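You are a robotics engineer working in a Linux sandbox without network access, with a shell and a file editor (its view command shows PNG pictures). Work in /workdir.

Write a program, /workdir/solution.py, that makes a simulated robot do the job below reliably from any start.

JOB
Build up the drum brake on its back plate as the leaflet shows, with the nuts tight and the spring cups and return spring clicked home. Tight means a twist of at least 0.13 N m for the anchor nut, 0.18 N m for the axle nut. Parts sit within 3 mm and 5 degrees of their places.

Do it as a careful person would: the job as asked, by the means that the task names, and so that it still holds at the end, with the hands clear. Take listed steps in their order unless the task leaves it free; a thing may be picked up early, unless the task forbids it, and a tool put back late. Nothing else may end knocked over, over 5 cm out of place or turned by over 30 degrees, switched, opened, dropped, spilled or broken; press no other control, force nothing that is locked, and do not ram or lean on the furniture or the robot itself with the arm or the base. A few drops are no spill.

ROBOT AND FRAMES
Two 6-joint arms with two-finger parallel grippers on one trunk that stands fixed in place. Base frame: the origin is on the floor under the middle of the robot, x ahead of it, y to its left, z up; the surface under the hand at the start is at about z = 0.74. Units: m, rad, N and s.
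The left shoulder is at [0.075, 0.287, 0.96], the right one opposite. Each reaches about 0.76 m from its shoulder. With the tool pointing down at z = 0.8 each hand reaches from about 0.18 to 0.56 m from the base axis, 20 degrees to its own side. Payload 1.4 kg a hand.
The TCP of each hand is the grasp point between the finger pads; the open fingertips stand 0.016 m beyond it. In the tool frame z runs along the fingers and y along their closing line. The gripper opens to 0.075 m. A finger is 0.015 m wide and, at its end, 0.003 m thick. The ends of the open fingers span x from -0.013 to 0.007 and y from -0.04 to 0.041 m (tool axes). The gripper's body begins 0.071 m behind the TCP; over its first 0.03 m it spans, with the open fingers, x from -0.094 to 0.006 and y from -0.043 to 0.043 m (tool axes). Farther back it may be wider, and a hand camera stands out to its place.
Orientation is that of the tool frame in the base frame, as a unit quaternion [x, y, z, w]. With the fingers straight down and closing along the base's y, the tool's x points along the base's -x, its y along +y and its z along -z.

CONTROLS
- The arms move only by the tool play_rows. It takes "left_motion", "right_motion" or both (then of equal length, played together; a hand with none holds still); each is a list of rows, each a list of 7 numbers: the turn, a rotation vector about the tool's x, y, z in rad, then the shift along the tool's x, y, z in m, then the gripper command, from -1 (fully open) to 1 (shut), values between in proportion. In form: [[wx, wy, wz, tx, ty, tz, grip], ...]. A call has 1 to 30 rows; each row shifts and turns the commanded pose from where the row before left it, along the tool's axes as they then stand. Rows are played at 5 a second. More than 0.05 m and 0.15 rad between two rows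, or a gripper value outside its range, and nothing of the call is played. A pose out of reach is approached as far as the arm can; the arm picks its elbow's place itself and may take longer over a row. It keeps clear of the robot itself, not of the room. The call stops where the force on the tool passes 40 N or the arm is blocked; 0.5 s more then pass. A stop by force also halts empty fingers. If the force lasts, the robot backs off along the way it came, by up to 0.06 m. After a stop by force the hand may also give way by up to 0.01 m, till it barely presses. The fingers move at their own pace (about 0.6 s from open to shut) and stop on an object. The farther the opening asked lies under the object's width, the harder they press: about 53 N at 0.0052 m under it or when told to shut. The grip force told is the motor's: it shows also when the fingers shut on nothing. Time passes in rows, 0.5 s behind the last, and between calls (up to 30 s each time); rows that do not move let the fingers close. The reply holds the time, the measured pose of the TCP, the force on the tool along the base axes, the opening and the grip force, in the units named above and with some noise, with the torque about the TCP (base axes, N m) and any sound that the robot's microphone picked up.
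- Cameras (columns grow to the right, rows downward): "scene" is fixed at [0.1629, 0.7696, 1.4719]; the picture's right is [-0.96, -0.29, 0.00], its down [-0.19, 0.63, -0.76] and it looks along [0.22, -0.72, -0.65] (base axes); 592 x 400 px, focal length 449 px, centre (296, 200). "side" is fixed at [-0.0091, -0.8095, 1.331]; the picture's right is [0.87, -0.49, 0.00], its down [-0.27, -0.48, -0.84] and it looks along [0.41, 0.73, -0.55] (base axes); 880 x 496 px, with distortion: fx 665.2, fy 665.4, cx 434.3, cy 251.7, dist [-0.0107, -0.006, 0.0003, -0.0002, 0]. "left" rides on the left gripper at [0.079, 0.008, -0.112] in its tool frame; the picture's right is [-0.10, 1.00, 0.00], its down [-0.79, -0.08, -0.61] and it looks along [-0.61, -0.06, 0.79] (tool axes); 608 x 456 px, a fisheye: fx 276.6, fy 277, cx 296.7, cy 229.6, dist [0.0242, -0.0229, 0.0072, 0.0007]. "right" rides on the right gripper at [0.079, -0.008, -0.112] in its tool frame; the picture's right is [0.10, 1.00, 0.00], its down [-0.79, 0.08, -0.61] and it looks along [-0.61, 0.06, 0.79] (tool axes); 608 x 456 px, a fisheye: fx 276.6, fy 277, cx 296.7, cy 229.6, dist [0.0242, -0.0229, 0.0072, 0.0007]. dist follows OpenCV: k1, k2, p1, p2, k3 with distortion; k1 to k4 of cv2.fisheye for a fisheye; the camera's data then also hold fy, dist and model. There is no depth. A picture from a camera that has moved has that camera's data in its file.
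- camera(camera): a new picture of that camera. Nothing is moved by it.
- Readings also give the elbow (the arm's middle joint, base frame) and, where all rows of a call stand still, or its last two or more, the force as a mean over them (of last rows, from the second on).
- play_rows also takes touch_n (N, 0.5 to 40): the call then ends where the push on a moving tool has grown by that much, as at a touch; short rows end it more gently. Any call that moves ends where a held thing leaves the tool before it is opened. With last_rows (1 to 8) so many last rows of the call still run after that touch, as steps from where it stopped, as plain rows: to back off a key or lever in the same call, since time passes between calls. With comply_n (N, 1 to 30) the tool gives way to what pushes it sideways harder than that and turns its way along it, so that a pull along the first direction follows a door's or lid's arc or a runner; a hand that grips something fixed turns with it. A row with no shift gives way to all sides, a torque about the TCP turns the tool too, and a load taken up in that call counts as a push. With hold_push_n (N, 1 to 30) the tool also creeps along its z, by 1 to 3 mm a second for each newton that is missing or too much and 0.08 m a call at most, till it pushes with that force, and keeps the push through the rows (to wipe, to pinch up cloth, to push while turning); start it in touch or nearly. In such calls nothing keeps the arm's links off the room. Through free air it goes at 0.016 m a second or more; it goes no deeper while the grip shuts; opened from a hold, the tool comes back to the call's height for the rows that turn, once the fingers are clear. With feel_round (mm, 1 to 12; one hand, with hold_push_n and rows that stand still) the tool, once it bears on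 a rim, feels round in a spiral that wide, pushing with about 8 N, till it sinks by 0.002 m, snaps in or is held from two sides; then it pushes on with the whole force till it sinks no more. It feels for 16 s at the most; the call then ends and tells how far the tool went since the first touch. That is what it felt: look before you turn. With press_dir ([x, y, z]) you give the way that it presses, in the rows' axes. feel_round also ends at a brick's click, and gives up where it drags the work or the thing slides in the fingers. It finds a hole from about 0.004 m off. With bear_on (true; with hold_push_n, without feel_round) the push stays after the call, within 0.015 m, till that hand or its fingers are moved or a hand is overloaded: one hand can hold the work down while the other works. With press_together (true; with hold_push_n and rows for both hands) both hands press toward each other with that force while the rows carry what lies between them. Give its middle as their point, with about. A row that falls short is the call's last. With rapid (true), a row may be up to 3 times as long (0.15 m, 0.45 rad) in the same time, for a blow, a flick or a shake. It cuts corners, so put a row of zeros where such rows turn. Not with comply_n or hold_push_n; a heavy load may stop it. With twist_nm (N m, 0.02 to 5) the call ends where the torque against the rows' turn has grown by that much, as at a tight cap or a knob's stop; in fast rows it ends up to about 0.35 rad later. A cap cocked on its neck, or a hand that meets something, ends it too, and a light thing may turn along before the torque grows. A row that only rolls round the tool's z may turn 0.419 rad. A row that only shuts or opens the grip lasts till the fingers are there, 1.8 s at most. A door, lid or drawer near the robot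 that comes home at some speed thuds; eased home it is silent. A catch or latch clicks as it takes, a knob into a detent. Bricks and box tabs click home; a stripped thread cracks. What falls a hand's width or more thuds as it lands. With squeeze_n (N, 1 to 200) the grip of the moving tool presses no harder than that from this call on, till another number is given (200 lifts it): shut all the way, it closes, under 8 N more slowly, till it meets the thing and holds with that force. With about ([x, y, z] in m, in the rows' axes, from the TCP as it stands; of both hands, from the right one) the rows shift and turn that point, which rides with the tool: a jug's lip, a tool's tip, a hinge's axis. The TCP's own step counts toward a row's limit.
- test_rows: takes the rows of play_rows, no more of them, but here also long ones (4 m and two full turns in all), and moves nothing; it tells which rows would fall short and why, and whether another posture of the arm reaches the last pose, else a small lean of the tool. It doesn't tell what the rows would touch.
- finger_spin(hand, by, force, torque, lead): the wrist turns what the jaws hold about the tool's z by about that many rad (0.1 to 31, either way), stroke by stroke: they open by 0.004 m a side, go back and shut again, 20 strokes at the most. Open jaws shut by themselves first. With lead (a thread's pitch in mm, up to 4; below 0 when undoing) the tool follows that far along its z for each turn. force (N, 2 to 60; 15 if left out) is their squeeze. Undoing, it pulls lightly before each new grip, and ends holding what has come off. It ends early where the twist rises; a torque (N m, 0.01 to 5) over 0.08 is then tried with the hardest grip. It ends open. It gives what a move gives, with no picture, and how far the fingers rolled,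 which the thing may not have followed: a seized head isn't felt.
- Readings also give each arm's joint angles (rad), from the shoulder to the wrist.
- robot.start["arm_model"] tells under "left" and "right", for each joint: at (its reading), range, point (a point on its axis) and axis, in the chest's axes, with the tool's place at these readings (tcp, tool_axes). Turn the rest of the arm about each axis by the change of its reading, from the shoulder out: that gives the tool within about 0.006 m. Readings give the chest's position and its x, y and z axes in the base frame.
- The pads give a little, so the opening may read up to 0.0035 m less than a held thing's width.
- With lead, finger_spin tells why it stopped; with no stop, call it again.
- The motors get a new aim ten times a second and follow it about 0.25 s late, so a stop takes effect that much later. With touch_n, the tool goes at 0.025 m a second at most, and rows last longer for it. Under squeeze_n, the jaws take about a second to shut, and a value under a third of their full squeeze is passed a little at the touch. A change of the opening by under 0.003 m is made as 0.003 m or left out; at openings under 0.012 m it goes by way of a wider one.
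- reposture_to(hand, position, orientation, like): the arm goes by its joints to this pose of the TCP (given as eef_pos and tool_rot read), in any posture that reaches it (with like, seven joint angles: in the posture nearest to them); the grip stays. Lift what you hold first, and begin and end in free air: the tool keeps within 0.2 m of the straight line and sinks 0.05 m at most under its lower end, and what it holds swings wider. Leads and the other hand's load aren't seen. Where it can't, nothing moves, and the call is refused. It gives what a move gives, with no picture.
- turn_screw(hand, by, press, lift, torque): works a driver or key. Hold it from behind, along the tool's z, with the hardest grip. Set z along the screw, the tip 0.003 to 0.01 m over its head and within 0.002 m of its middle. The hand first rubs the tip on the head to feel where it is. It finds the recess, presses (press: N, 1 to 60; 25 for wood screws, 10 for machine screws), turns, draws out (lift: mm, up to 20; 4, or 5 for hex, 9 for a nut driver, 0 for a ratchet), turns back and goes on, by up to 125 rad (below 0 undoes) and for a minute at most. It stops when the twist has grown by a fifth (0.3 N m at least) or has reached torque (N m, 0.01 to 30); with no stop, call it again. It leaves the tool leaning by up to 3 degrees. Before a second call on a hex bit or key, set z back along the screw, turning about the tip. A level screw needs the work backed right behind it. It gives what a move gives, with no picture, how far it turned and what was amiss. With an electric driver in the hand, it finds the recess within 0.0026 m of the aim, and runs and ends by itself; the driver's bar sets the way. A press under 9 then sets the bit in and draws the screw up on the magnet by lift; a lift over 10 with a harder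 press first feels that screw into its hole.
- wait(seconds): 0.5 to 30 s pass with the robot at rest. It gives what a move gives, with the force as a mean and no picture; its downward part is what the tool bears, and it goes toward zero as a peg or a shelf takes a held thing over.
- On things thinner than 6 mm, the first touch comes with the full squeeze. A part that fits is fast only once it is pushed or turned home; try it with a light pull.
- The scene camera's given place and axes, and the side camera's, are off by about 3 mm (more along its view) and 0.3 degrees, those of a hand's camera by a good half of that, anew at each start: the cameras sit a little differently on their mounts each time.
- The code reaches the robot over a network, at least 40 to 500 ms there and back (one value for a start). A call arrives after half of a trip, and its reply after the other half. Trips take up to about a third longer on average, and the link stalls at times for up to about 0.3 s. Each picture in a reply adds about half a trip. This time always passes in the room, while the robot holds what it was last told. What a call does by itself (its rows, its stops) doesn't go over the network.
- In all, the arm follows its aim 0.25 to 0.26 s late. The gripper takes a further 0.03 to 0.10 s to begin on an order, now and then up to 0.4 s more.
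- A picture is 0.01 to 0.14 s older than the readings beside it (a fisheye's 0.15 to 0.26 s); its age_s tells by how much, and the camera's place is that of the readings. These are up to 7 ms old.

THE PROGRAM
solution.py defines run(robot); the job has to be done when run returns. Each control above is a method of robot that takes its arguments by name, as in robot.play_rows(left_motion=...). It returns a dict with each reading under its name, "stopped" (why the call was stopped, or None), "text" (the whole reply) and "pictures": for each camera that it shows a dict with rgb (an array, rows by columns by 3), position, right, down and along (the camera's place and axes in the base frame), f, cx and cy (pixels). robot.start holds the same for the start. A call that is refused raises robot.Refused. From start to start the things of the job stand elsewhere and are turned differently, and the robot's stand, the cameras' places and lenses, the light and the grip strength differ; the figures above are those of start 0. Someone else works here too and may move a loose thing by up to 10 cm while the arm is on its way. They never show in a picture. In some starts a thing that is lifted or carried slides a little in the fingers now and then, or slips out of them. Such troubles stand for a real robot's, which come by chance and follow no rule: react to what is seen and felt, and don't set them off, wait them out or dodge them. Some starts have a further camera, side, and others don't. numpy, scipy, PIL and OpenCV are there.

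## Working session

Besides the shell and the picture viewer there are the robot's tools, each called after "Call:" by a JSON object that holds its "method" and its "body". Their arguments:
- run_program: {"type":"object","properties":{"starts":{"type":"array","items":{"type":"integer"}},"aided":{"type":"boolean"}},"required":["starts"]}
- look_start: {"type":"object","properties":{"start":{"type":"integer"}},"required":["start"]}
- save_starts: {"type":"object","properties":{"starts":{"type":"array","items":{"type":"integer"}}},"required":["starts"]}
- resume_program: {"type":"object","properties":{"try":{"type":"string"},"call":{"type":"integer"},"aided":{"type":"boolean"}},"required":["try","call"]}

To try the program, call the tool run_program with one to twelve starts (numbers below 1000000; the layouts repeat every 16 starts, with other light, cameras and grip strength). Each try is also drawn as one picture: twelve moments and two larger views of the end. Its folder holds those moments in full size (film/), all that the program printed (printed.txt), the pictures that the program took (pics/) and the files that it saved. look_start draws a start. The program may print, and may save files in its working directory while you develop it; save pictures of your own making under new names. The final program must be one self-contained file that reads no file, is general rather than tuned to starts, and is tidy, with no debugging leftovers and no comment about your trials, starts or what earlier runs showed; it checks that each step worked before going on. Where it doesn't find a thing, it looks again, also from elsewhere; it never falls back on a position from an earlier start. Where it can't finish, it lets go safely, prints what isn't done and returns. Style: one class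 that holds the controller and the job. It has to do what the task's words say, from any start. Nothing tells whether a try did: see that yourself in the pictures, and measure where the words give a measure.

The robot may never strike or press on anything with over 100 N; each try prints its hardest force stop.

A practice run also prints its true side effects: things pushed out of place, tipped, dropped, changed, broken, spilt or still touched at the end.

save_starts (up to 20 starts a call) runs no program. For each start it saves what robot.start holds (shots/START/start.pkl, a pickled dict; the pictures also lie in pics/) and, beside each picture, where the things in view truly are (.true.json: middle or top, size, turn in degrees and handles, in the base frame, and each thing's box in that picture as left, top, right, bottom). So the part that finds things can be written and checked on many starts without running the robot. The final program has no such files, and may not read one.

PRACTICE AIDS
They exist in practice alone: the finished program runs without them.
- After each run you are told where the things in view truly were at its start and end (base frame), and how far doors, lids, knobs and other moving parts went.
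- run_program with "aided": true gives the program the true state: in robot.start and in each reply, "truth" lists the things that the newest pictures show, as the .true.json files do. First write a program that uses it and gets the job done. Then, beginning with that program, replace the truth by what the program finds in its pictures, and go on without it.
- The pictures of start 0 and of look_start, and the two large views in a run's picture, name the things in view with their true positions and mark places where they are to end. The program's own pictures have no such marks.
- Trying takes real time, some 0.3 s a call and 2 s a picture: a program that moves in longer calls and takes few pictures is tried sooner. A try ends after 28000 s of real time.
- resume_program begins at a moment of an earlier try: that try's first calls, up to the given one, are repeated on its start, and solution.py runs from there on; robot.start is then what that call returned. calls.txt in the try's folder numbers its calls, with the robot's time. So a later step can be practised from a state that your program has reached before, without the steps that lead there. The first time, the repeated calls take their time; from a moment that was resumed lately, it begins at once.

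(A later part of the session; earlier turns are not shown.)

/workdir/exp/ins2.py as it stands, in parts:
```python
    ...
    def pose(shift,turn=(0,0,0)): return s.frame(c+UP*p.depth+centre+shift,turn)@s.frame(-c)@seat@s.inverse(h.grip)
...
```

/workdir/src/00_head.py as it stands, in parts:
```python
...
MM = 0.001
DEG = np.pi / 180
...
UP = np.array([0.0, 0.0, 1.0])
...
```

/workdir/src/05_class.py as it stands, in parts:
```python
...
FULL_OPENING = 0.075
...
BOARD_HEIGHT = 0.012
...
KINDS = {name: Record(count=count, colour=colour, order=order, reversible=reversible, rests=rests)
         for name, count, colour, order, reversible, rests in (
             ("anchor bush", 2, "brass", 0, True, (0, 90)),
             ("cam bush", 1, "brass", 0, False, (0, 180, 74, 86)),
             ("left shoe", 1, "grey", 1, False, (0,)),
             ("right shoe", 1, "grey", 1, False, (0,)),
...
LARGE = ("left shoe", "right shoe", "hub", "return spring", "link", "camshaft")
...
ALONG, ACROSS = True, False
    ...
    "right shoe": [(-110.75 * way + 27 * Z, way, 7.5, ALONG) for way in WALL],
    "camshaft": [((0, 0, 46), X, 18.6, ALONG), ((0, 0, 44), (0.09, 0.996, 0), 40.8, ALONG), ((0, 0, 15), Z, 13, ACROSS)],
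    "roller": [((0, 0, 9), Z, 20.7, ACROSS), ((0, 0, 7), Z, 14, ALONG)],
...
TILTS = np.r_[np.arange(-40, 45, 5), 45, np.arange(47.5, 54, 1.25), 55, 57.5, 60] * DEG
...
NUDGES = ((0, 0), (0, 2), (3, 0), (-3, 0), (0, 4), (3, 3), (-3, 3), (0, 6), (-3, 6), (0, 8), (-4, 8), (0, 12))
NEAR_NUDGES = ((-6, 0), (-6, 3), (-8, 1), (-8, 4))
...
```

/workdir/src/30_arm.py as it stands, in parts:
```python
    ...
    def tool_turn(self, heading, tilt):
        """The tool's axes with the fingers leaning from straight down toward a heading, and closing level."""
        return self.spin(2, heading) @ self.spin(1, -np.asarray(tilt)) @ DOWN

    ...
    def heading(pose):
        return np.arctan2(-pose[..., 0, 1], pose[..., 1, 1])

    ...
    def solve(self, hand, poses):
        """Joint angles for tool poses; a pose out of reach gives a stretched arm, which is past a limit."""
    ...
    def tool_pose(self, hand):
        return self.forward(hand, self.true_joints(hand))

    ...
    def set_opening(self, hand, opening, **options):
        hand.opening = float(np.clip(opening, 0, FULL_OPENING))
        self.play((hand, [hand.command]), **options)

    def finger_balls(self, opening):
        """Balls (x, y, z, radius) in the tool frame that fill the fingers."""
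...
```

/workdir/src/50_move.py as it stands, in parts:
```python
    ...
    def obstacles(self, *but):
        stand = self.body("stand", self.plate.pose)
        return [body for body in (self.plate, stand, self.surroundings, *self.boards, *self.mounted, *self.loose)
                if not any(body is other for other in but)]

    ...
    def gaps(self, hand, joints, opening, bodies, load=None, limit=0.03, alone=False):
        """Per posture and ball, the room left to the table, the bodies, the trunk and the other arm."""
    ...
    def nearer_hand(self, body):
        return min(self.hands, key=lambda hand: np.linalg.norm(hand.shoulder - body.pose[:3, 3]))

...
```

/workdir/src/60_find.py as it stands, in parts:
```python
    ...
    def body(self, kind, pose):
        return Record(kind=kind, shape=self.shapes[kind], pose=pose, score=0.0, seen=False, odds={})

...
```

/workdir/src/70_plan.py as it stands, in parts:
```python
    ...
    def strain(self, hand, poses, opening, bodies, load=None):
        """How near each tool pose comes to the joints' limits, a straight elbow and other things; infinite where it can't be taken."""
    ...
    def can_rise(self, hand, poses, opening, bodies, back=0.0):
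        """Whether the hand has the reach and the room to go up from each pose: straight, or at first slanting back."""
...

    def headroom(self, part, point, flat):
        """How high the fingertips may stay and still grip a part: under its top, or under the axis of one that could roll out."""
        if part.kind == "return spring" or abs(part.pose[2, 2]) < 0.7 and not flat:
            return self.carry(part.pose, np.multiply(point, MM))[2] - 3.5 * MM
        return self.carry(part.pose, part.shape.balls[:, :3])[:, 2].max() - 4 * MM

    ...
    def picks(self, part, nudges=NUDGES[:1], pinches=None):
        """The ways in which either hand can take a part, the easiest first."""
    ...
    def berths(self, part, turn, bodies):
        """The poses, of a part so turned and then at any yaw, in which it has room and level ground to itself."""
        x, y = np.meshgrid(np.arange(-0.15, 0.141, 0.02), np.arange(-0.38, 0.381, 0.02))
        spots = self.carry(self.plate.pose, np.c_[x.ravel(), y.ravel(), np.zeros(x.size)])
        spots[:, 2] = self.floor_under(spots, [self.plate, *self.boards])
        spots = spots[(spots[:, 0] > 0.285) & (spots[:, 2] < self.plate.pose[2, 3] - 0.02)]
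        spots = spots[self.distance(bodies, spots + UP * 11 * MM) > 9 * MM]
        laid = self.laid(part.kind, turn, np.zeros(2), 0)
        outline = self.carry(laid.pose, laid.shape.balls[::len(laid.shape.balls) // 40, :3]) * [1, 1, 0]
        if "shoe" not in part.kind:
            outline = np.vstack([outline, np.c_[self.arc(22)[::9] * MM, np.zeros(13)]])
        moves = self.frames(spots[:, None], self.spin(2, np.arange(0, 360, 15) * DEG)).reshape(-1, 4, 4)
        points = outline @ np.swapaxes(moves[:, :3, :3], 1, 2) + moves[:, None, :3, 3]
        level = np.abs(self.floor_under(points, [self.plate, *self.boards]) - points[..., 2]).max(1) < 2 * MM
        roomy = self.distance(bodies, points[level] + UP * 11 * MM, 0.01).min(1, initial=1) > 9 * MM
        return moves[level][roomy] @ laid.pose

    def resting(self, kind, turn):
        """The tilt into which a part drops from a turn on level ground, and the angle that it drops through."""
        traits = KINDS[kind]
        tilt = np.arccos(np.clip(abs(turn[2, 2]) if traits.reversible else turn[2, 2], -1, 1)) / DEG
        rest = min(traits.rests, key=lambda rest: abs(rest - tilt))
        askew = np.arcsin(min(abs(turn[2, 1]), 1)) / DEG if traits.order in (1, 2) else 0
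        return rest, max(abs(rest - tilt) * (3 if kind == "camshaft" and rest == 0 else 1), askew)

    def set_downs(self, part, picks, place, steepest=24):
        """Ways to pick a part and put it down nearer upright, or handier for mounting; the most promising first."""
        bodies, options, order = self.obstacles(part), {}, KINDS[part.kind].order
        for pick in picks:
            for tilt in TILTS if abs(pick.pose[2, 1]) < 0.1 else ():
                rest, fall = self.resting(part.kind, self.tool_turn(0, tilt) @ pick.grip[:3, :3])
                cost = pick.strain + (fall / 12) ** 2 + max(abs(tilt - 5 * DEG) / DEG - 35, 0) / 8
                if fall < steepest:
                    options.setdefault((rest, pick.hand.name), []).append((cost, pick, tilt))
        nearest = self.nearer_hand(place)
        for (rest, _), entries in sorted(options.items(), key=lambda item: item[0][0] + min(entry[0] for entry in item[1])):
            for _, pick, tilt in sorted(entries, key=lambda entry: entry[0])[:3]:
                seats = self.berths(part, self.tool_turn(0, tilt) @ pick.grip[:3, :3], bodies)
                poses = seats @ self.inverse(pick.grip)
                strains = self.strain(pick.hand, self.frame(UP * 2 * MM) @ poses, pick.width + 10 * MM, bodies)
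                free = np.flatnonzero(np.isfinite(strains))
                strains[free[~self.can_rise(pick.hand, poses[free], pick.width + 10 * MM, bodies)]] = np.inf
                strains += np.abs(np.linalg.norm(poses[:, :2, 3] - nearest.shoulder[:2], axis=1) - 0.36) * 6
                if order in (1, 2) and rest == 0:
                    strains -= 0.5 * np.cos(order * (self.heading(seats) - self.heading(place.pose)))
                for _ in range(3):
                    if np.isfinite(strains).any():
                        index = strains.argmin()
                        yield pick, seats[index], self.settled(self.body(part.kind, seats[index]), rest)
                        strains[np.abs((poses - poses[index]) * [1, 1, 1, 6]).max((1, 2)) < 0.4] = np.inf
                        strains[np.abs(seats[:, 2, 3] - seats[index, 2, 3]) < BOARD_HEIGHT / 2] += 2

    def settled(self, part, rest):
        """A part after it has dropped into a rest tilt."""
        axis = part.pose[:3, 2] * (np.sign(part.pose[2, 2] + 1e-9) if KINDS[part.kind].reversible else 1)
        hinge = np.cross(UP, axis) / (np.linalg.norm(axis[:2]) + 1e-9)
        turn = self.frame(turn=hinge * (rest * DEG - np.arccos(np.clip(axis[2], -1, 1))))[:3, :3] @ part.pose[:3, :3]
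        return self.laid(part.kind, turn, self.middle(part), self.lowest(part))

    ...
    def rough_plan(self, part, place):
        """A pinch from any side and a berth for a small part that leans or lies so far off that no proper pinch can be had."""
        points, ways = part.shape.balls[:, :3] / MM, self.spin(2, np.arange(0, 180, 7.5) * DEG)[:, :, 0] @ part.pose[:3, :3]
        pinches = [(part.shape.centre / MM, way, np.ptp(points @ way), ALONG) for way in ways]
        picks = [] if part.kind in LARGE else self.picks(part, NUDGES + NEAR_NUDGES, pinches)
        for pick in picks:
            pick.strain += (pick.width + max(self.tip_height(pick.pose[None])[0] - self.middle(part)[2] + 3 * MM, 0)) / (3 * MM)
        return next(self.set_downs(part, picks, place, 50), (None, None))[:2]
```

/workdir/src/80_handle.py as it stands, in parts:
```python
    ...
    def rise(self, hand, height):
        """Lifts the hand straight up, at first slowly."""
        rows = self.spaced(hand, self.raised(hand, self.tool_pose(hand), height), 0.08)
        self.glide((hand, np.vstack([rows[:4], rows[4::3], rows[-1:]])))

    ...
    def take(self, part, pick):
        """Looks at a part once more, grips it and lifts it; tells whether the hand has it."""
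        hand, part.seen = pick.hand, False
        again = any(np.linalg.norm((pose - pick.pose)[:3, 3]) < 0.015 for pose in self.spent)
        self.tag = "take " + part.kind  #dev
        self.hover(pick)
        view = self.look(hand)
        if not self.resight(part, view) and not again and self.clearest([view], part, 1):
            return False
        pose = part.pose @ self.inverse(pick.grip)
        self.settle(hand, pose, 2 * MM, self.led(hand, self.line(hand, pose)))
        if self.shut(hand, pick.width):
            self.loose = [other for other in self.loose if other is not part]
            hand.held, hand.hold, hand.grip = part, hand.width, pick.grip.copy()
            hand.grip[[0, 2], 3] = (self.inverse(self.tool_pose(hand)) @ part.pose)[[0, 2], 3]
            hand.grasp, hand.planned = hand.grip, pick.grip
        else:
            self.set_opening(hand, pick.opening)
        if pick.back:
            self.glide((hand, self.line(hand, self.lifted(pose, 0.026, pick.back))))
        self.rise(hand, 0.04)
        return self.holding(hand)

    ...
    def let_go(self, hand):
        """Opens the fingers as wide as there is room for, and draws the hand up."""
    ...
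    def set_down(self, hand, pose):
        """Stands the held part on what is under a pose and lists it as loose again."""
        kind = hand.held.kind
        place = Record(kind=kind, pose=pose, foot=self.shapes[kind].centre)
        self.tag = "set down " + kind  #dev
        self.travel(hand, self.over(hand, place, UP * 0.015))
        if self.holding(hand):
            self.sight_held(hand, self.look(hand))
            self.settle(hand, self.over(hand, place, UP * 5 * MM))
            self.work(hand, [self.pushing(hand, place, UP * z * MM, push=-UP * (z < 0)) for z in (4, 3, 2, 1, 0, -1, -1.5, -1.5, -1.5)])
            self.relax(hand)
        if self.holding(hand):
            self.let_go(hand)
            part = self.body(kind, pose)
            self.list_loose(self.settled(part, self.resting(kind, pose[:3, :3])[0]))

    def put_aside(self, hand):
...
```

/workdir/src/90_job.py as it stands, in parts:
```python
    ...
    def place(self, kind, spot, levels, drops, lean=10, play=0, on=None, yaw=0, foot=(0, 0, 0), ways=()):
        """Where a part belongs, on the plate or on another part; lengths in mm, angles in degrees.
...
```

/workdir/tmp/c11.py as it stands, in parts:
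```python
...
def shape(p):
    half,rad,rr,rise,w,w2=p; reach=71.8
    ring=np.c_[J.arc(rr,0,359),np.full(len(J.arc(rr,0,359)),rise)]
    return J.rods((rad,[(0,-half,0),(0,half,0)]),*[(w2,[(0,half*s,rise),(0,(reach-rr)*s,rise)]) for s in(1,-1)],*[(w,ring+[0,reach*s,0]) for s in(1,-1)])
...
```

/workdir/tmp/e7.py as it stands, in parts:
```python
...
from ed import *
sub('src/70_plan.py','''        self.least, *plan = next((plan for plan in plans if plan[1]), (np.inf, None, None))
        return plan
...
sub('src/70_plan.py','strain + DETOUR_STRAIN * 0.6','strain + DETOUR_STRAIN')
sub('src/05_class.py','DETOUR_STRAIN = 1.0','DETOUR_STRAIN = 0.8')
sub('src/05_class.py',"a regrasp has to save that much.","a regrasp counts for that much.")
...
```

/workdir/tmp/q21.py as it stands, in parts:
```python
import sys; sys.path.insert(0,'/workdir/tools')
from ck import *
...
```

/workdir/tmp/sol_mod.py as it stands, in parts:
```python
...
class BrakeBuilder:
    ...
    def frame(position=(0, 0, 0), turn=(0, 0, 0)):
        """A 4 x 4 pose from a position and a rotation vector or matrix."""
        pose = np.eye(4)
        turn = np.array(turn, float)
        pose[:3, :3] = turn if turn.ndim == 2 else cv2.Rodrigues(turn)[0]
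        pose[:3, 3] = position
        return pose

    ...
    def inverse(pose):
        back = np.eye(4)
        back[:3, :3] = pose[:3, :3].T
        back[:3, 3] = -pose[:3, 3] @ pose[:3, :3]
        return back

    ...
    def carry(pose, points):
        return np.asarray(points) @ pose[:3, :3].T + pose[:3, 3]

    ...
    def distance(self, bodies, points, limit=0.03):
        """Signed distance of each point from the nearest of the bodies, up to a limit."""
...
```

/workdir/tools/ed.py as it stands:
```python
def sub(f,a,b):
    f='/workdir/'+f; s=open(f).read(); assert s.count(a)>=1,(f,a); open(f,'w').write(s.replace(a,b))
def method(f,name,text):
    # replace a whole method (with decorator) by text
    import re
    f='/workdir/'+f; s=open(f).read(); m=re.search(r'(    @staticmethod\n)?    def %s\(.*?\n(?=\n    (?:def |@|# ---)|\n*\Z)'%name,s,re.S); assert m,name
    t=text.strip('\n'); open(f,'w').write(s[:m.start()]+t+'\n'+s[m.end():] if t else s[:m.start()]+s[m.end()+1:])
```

```bash
cd /workdir; cat tools/ed.py; cat > tmp/e1.py <<'E'
import sys; sys.path.insert(0,'/workdir/tools')
from ed import *
sub('05_class.py','((0, 0, 15), Z, 13, ACROSS)]','((0, 0, 15), Z, 15, ACROSS)]')
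sub('80_handle.py','hand.held, hand.hold, hand.grip = part, hand.width, pick.grip.copy()','hand.held, hand.hold, hand.grip = part, min(hand.width, pick.width - MM), pick.grip.copy()')
# overhang
sub('70_plan.py','''    def headroom(self,''','''    def overhang(self, part, pose, width):
        """The opening, from a width on, with which the fingers get up past a part that stands between them."""
        for opening in np.arange(width, FULL_OPENING - 0.01, 3 * MM):
            fingers = self.finger_balls(opening + 4 * MM)
            centres = self.carry(pose, fingers[:, :3]) + UP * np.arange(0.01, 0.05, 0.005)[:, None, None]
            if (self.distance([part], centres, 0.015) - fingers[:, 3]).min() > -0.5 * MM:
                return opening
        return width

    def headroom(self,''')
sub('70_plan.py','''        roomy = self.distance(bodies, points[level] + UP * 11 * MM, 0.01).min(1, initial=1) > 9 * MM
        return moves[level][roomy] @ laid.pose''','''        moves, points = moves[level], points[level]
        for height, room in ((11 * MM, 9 * MM), (42 * MM, 12 * MM)):
            roomy = self.distance(bodies, points + UP * height, room + MM).min(1, initial=1) > room
            moves, points = moves[roomy], points[roomy]
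        return moves @ laid.pose''')
method('70_plan.py','set_downs','''    def unhandiness(self, part, seats, rest, place):
        """How far each seat of a part is from where a hand takes it up best; a lying camshaft's head is to point to the shoulder."""
        if part.kind == "camshaft" and 0 < rest < 180:
            backs = np.array([hand.shoulder[:2] - seats[:, :2, 3] for hand in self.hands])
            reaches = np.linalg.norm(backs, axis=-1)
            return (np.abs(reaches - 0.39) * 6 + 3 * (1 - (backs * seats[:, :2, 2]).sum(-1) / reaches)).min(0)
        order, middles = KINDS[part.kind].order, seats[:, :2] @ np.r_[part.shape.centre, 1]
        unhandy = np.abs(np.linalg.norm(middles - self.nearer_hand(place).shoulder[:2], axis=1) - 0.36) * 6
        return unhandy - 0.5 * np.cos(order * (self.heading(seats) - self.heading(place.pose))) * (order in (1, 2) and rest == 0)

    def set_downs(self, part, picks, place, steepest=24):
        """Ways to pick a part and put it down nearer upright, or handier for mounting; the most promising first."""
        bodies, options, results = self.obstacles(part), {}, []
        for pick in picks:
            for tilt in TILTS if abs(pick.pose[2, 1]) < 0.1 else ():
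                turn = self.tool_turn(0, tilt) @ pick.grip[:3, :3]
                rest, fall = self.resting(part.kind, turn)
                cost = pick.strain + (fall / 12) ** 2 + max(abs(tilt - 5 * DEG) / DEG - 35, 0) / 8
                if fall < steepest:
                    head_first = part.kind == "camshaft" and turn[0, 2] > 0.5
                    options.setdefault((rest + 3 * head_first, rest, pick.hand.name), []).append((cost, pick, turn))
        for (_, rest, _), entries in sorted(options.items(), key=lambda item: item[0][0] + min(entry[0] for entry in item[1])):
            for _, pick, turn in sorted(entries, key=lambda entry: entry[0])[:3]:
                seats, laid = self.berths(part, turn, bodies), self.body(part.kind, self.frame(turn=turn))
                poses, opening = seats @ self.inverse(pick.grip), self.overhang(laid, laid.pose @ self.inverse(pick.grip), pick.width) + 10 * MM
                strains = self.strain(pick.hand, self.frame(UP * 2 * MM) @ poses, opening, bodies) + self.unhandiness(part, seats, rest, place)
                free = np.flatnonzero(np.isfinite(strains))
                strains[free[~self.can_rise(pick.hand, poses[free], opening, bodies)]] = np.inf
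                for _ in range(3):
                    if np.isfinite(strains).any():
                        index = strains.argmin()
                        result = self.settled(self.body(part.kind, seats[index]), rest)
                        if all(np.abs((result.pose - pose) * [1, 1, 1, 10]).max() > 0.1 for pose in results):
                            results.append(result.pose)
                            yield pick, seats[index], result
                        strains[np.abs((poses - poses[index]) * [1, 1, 1, 6]).max((1, 2)) < 0.4] = np.inf
                        strains[np.abs(seats[:, 2, 3] - seats[index, 2, 3]) < BOARD_HEIGHT / 2] += 2
''')
sub('70_plan.py','''        """A pinch from any side and a berth for a small part that leans or lies so far off that no proper pinch can be had."""''','''        """Any pinch and berth that get a part away from where it leans or lies so that there is no proper way on."""''')
sub('70_plan.py','picks = [] if part.kind in LARGE else self.picks(part, NUDGES + NEAR_NUDGES, pinches)','picks = self.picks(part, NUDGES + NEAR_NUDGES, None if part.kind in LARGE else pinches)')
sub('70_plan.py','self.set_downs(part, picks, place, 50)','self.set_downs(part, picks, place, 91)')
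method('80_handle.py','let_go','''    def let_go(self, hand, width=0.0):
        """Opens the fingers, past what they hold or a width, as wide as there is room for, and draws the hand up."""
        joints, others = self.solve(hand, self.frame(UP * 2 * MM) @ self.tool_pose(hand))[None], self.obstacles()
        rooms, width = {}, max(width, hand.width)
        for spare in np.array([16, 12, 8, 5]) * MM:
            room, fingers = self.gaps(hand, joints, width + spare, others, limit=0.003, alone=True)
            rooms[spare] = room[0, fingers].min() + 0.1 * spare
        self.set_opening(hand, width + max(rooms, key=rooms.get))
        hand.held = None
        self.rise(hand, 0.045)
''')
sub('80_handle.py','''            self.let_go(hand)
            part = self.body(kind, pose)
''','''            part = self.body(kind, pose)
            self.let_go(hand, self.overhang(part, pose @ self.inverse(hand.grip), hand.width))
''')
E
python tmp/e1.py; git diff --stat 2>/dev/null | tail -1; grep -c LOST runs/02[67]*/log.txt | grep -v ":0"; grep -h -B1 LOST runs/02[567]*/log.txt | grep LOST | cut -d' ' -f4-
```

```text
def sub(f,a,b):
    f='/workdir/'+f; s=open(f).read(); assert s.count(a)>=1,(f,a); open(f,'w').write(s.replace(a,b))
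def method(f,name,text):
    # replace a whole method (with decorator) by text
    import re
    f='/workdir/'+f; s=open(f).read(); m=re.search(r'(    @staticmethod\n)?    def %s\(.*?\n(?=\n    (?:def |@|# ---)|\n*\Z)'%name,s,re.S); assert m,name
    t=text.strip('\n'); open(f,'w').write(s[:m.start()]+t+'\n'+s[m.end():] if t else s[:m.start()]+s[m.end()+1:])
runs/026_start100/log.txt:2
runs/026_start101/log.txt:1
runs/026_start108/log.txt:3
runs/026_start109/log.txt:4
runs/027_start115/log.txt:2
runs/027_start122/log.txt:1
LOST steady spring 0
LOST cup 0
LOST cam bush 0
LOST cam bush 0
LOST camshaft 0
LOST camshaft 18.4
LOST cam bush 0
LOST camshaft 0
LOST camshaft 0
LOST return spring 0
LOST return spring 0
LOST return spring 0
LOST camshaft 0Traceback (most recent call last):
  File "/workdir/tmp/e1.py", line 3, in <module>
    sub('05_class.py','((0, 0, 15), Z, 13, ACROSS)]','((0, 0, 15), Z, 15, ACROSS)]')
    ~~~^^^^^^^^^^^^^^^^^^^^^^^^^^^^^^^^^^^^^^^^^^^^^^^^^^^^^^^^^^^^^^^^^^^^^^^^^^^^^
  File "/workdir/tools/ed.py", line 2, in sub
    f='/workdir/'+f; s=open(f).read(); assert s.count(a)>=1,(f,a); open(f,'w').write(s.replace(a,b))
                       ~~~~^^^
FileNotFoundError: [Errno 2] No such file or directory: '/workdir/05_class.py'
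```

```bash
cd /workdir; ls; wc -l src/*; cat tmp/e1.py
```

```text
exp
pics
runs
shots
solution.py
src
start0
tmp
tools
    16 src/00_head.py
   154 src/05_class.py
   170 src/10_geom.py
    60 src/15_shapes.py
   156 src/20_vision.py
   136 src/25_stain.py
   219 src/30_arm.py
   124 src/40_calib.py
   206 src/50_move.py
   323 src/60_find.py
   184 src/65_stock.py
   251 src/70_plan.py
   319 src/80_handle.py
   140 src/85_fasten.py
   109 src/87_cam.py
   172 src/90_job.py
     4 src/99_run.py
  2743 total
import sys; sys.path.insert(0,'/workdir/tools')
from ed import *
sub('05_class.py','((0, 0, 15), Z, 13, ACROSS)]','((0, 0, 15), Z, 15, ACROSS)]')
sub('80_handle.py','hand.held, hand.hold, hand.grip = part, hand.width, pick.grip.copy()','hand.held, hand.hold, hand.grip = part, min(hand.width, pick.width - MM), pick.grip.copy()')
# overhang
sub('70_plan.py','''    def headroom(self,''','''    def overhang(self, part, pose, width):
        """The opening, from a width on, with which the fingers get up past a part that stands between them."""
        for opening in np.arange(width, FULL_OPENING - 0.01, 3 * MM):
            fingers = self.finger_balls(opening + 4 * MM)
            centres = self.carry(pose, fingers[:, :3]) + UP * np.arange(0.01, 0.05, 0.005)[:, None, None]
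            if (self.distance([part], centres, 0.015) - fingers[:, 3]).min() > -0.5 * MM:
                return opening
        return width

    def headroom(self,''')
sub('70_plan.py','''        roomy = self.distance(bodies, points[level] + UP * 11 * MM, 0.01).min(1, initial=1) > 9 * MM
        return moves[level][roomy] @ laid.pose''','''        moves, points = moves[level], points[level]
        for height, room in ((11 * MM, 9 * MM), (42 * MM, 12 * MM)):
            roomy = self.distance(bodies, points + UP * height, room + MM).min(1, initial=1) > room
            moves, points = moves[roomy], points[roomy]
        return moves @ laid.pose''')
method('70_plan.py','set_downs','''    def unhandiness(self, part, seats, rest, place):
        """How far each seat of a part is from where a hand takes it up best; a lying camshaft's head is to point to the shoulder."""
        if part.kind == "camshaft" and 0 < rest < 180:
            backs = np.array([hand.shoulder[:2] - seats[:, :2, 3] for hand in self.hands])
            reaches = np.linalg.norm(backs, axis=-1)
            return (np.abs(reaches - 0.39) * 6 + 3 * (1 - (backs * seats[:, :2, 2]).sum(-1) / reaches)).min(0)
        order, middles = KINDS[part.kind].order, seats[:, :2] @ np.r_[part.shape.centre, 1]
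        unhandy = np.abs(np.linalg.norm(middles - self.nearer_hand(place).shoulder[:2], axis=1) - 0.36) * 6
        return unhandy - 0.5 * np.cos(order * (self.heading(seats) - self.heading(place.pose))) * (order in (1, 2) and rest == 0)

    def set_downs(self, part, picks, place, steepest=24):
        """Ways to pick a part and put it down nearer upright, or handier for mounting; the most promising first."""
        bodies, options, results = self.obstacles(part), {}, []
        for pick in picks:
            for tilt in TILTS if abs(pick.pose[2, 1]) < 0.1 else ():
                turn = self.tool_turn(0, tilt) @ pick.grip[:3, :3]
                rest, fall = self.resting(part.kind, turn)
                cost = pick.strain + (fall / 12) ** 2 + max(abs(tilt - 5 * DEG) / DEG - 35, 0) / 8
                if fall < steepest:
                    head_first = part.kind == "camshaft" and turn[0, 2] > 0.5
                    options.setdefault((rest + 3 * head_first, rest, pick.hand.name), []).append((cost, pick, turn))
        for (_, rest, _), entries in sorted(options.items(), key=lambda item: item[0][0] + min(entry[0] for entry in item[1])):
            for _, pick, turn in sorted(entries, key=lambda entry: entry[0])[:3]:
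                seats, laid = self.berths(part, turn, bodies), self.body(part.kind, self.frame(turn=turn))
                poses, opening = seats @ self.inverse(pick.grip), self.overhang(laid, laid.pose @ self.inverse(pick.grip), pick.width) + 10 * MM
                strains = self.strain(pick.hand, self.frame(UP * 2 * MM) @ poses, opening, bodies) + self.unhandiness(part, seats, rest, place)
                free = np.flatnonzero(np.isfinite(strains))
                strains[free[~self.can_rise(pick.hand, poses[free], opening, bodies)]] = np.inf
                for _ in range(3):
                    if np.isfinite(strains).any():
                        index = strains.argmin()
                        result = self.settled(self.body(part.kind, seats[index]), rest)
                        if all(np.abs((result.pose - pose) * [1, 1, 1, 10]).max() > 0.1 for pose in results):
                            results.append(result.pose)
                            yield pick, seats[index], result
                        strains[np.abs((poses - poses[index]) * [1, 1, 1, 6]).max((1, 2)) < 0.4] = np.inf
                        strains[np.abs(seats[:, 2, 3] - seats[index, 2, 3]) < BOARD_HEIGHT / 2] += 2
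''')
sub('70_plan.py','''        """A pinch from any side and a berth for a small part that leans or lies so far off that no proper pinch can be had."""''','''        """Any pinch and berth that get a part away from where it leans or lies so that there is no proper way on."""''')
sub('70_plan.py','picks = [] if part.kind in LARGE else self.picks(part, NUDGES + NEAR_NUDGES, pinches)','picks = self.picks(part, NUDGES + NEAR_NUDGES, None if part.kind in LARGE else pinches)')
sub('70_plan.py','self.set_downs(part, picks, place, 50)','self.set_downs(part, picks, place, 91)')
method('80_handle.py','let_go','''    def let_go(self, hand, width=0.0):
        """Opens the fingers, past what they hold or a width, as wide as there is room for, and draws the hand up."""
        joints, others = self.solve(hand, self.frame(UP * 2 * MM) @ self.tool_pose(hand))[None], self.obstacles()
        rooms, width = {}, max(width, hand.width)
        for spare in np.array([16, 12, 8, 5]) * MM:
            room, fingers = self.gaps(hand, joints, width + spare, others, limit=0.003, alone=True)
            rooms[spare] = room[0, fingers].min() + 0.1 * spare
        self.set_opening(hand, width + max(rooms, key=rooms.get))
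        hand.held = None
        self.rise(hand, 0.045)
''')
sub('80_handle.py','''            self.let_go(hand)
            part = self.body(kind, pose)
''','''            part = self.body(kind, pose)
            self.let_go(hand, self.overhang(part, pose @ self.inverse(hand.grip), hand.width))
''')
```

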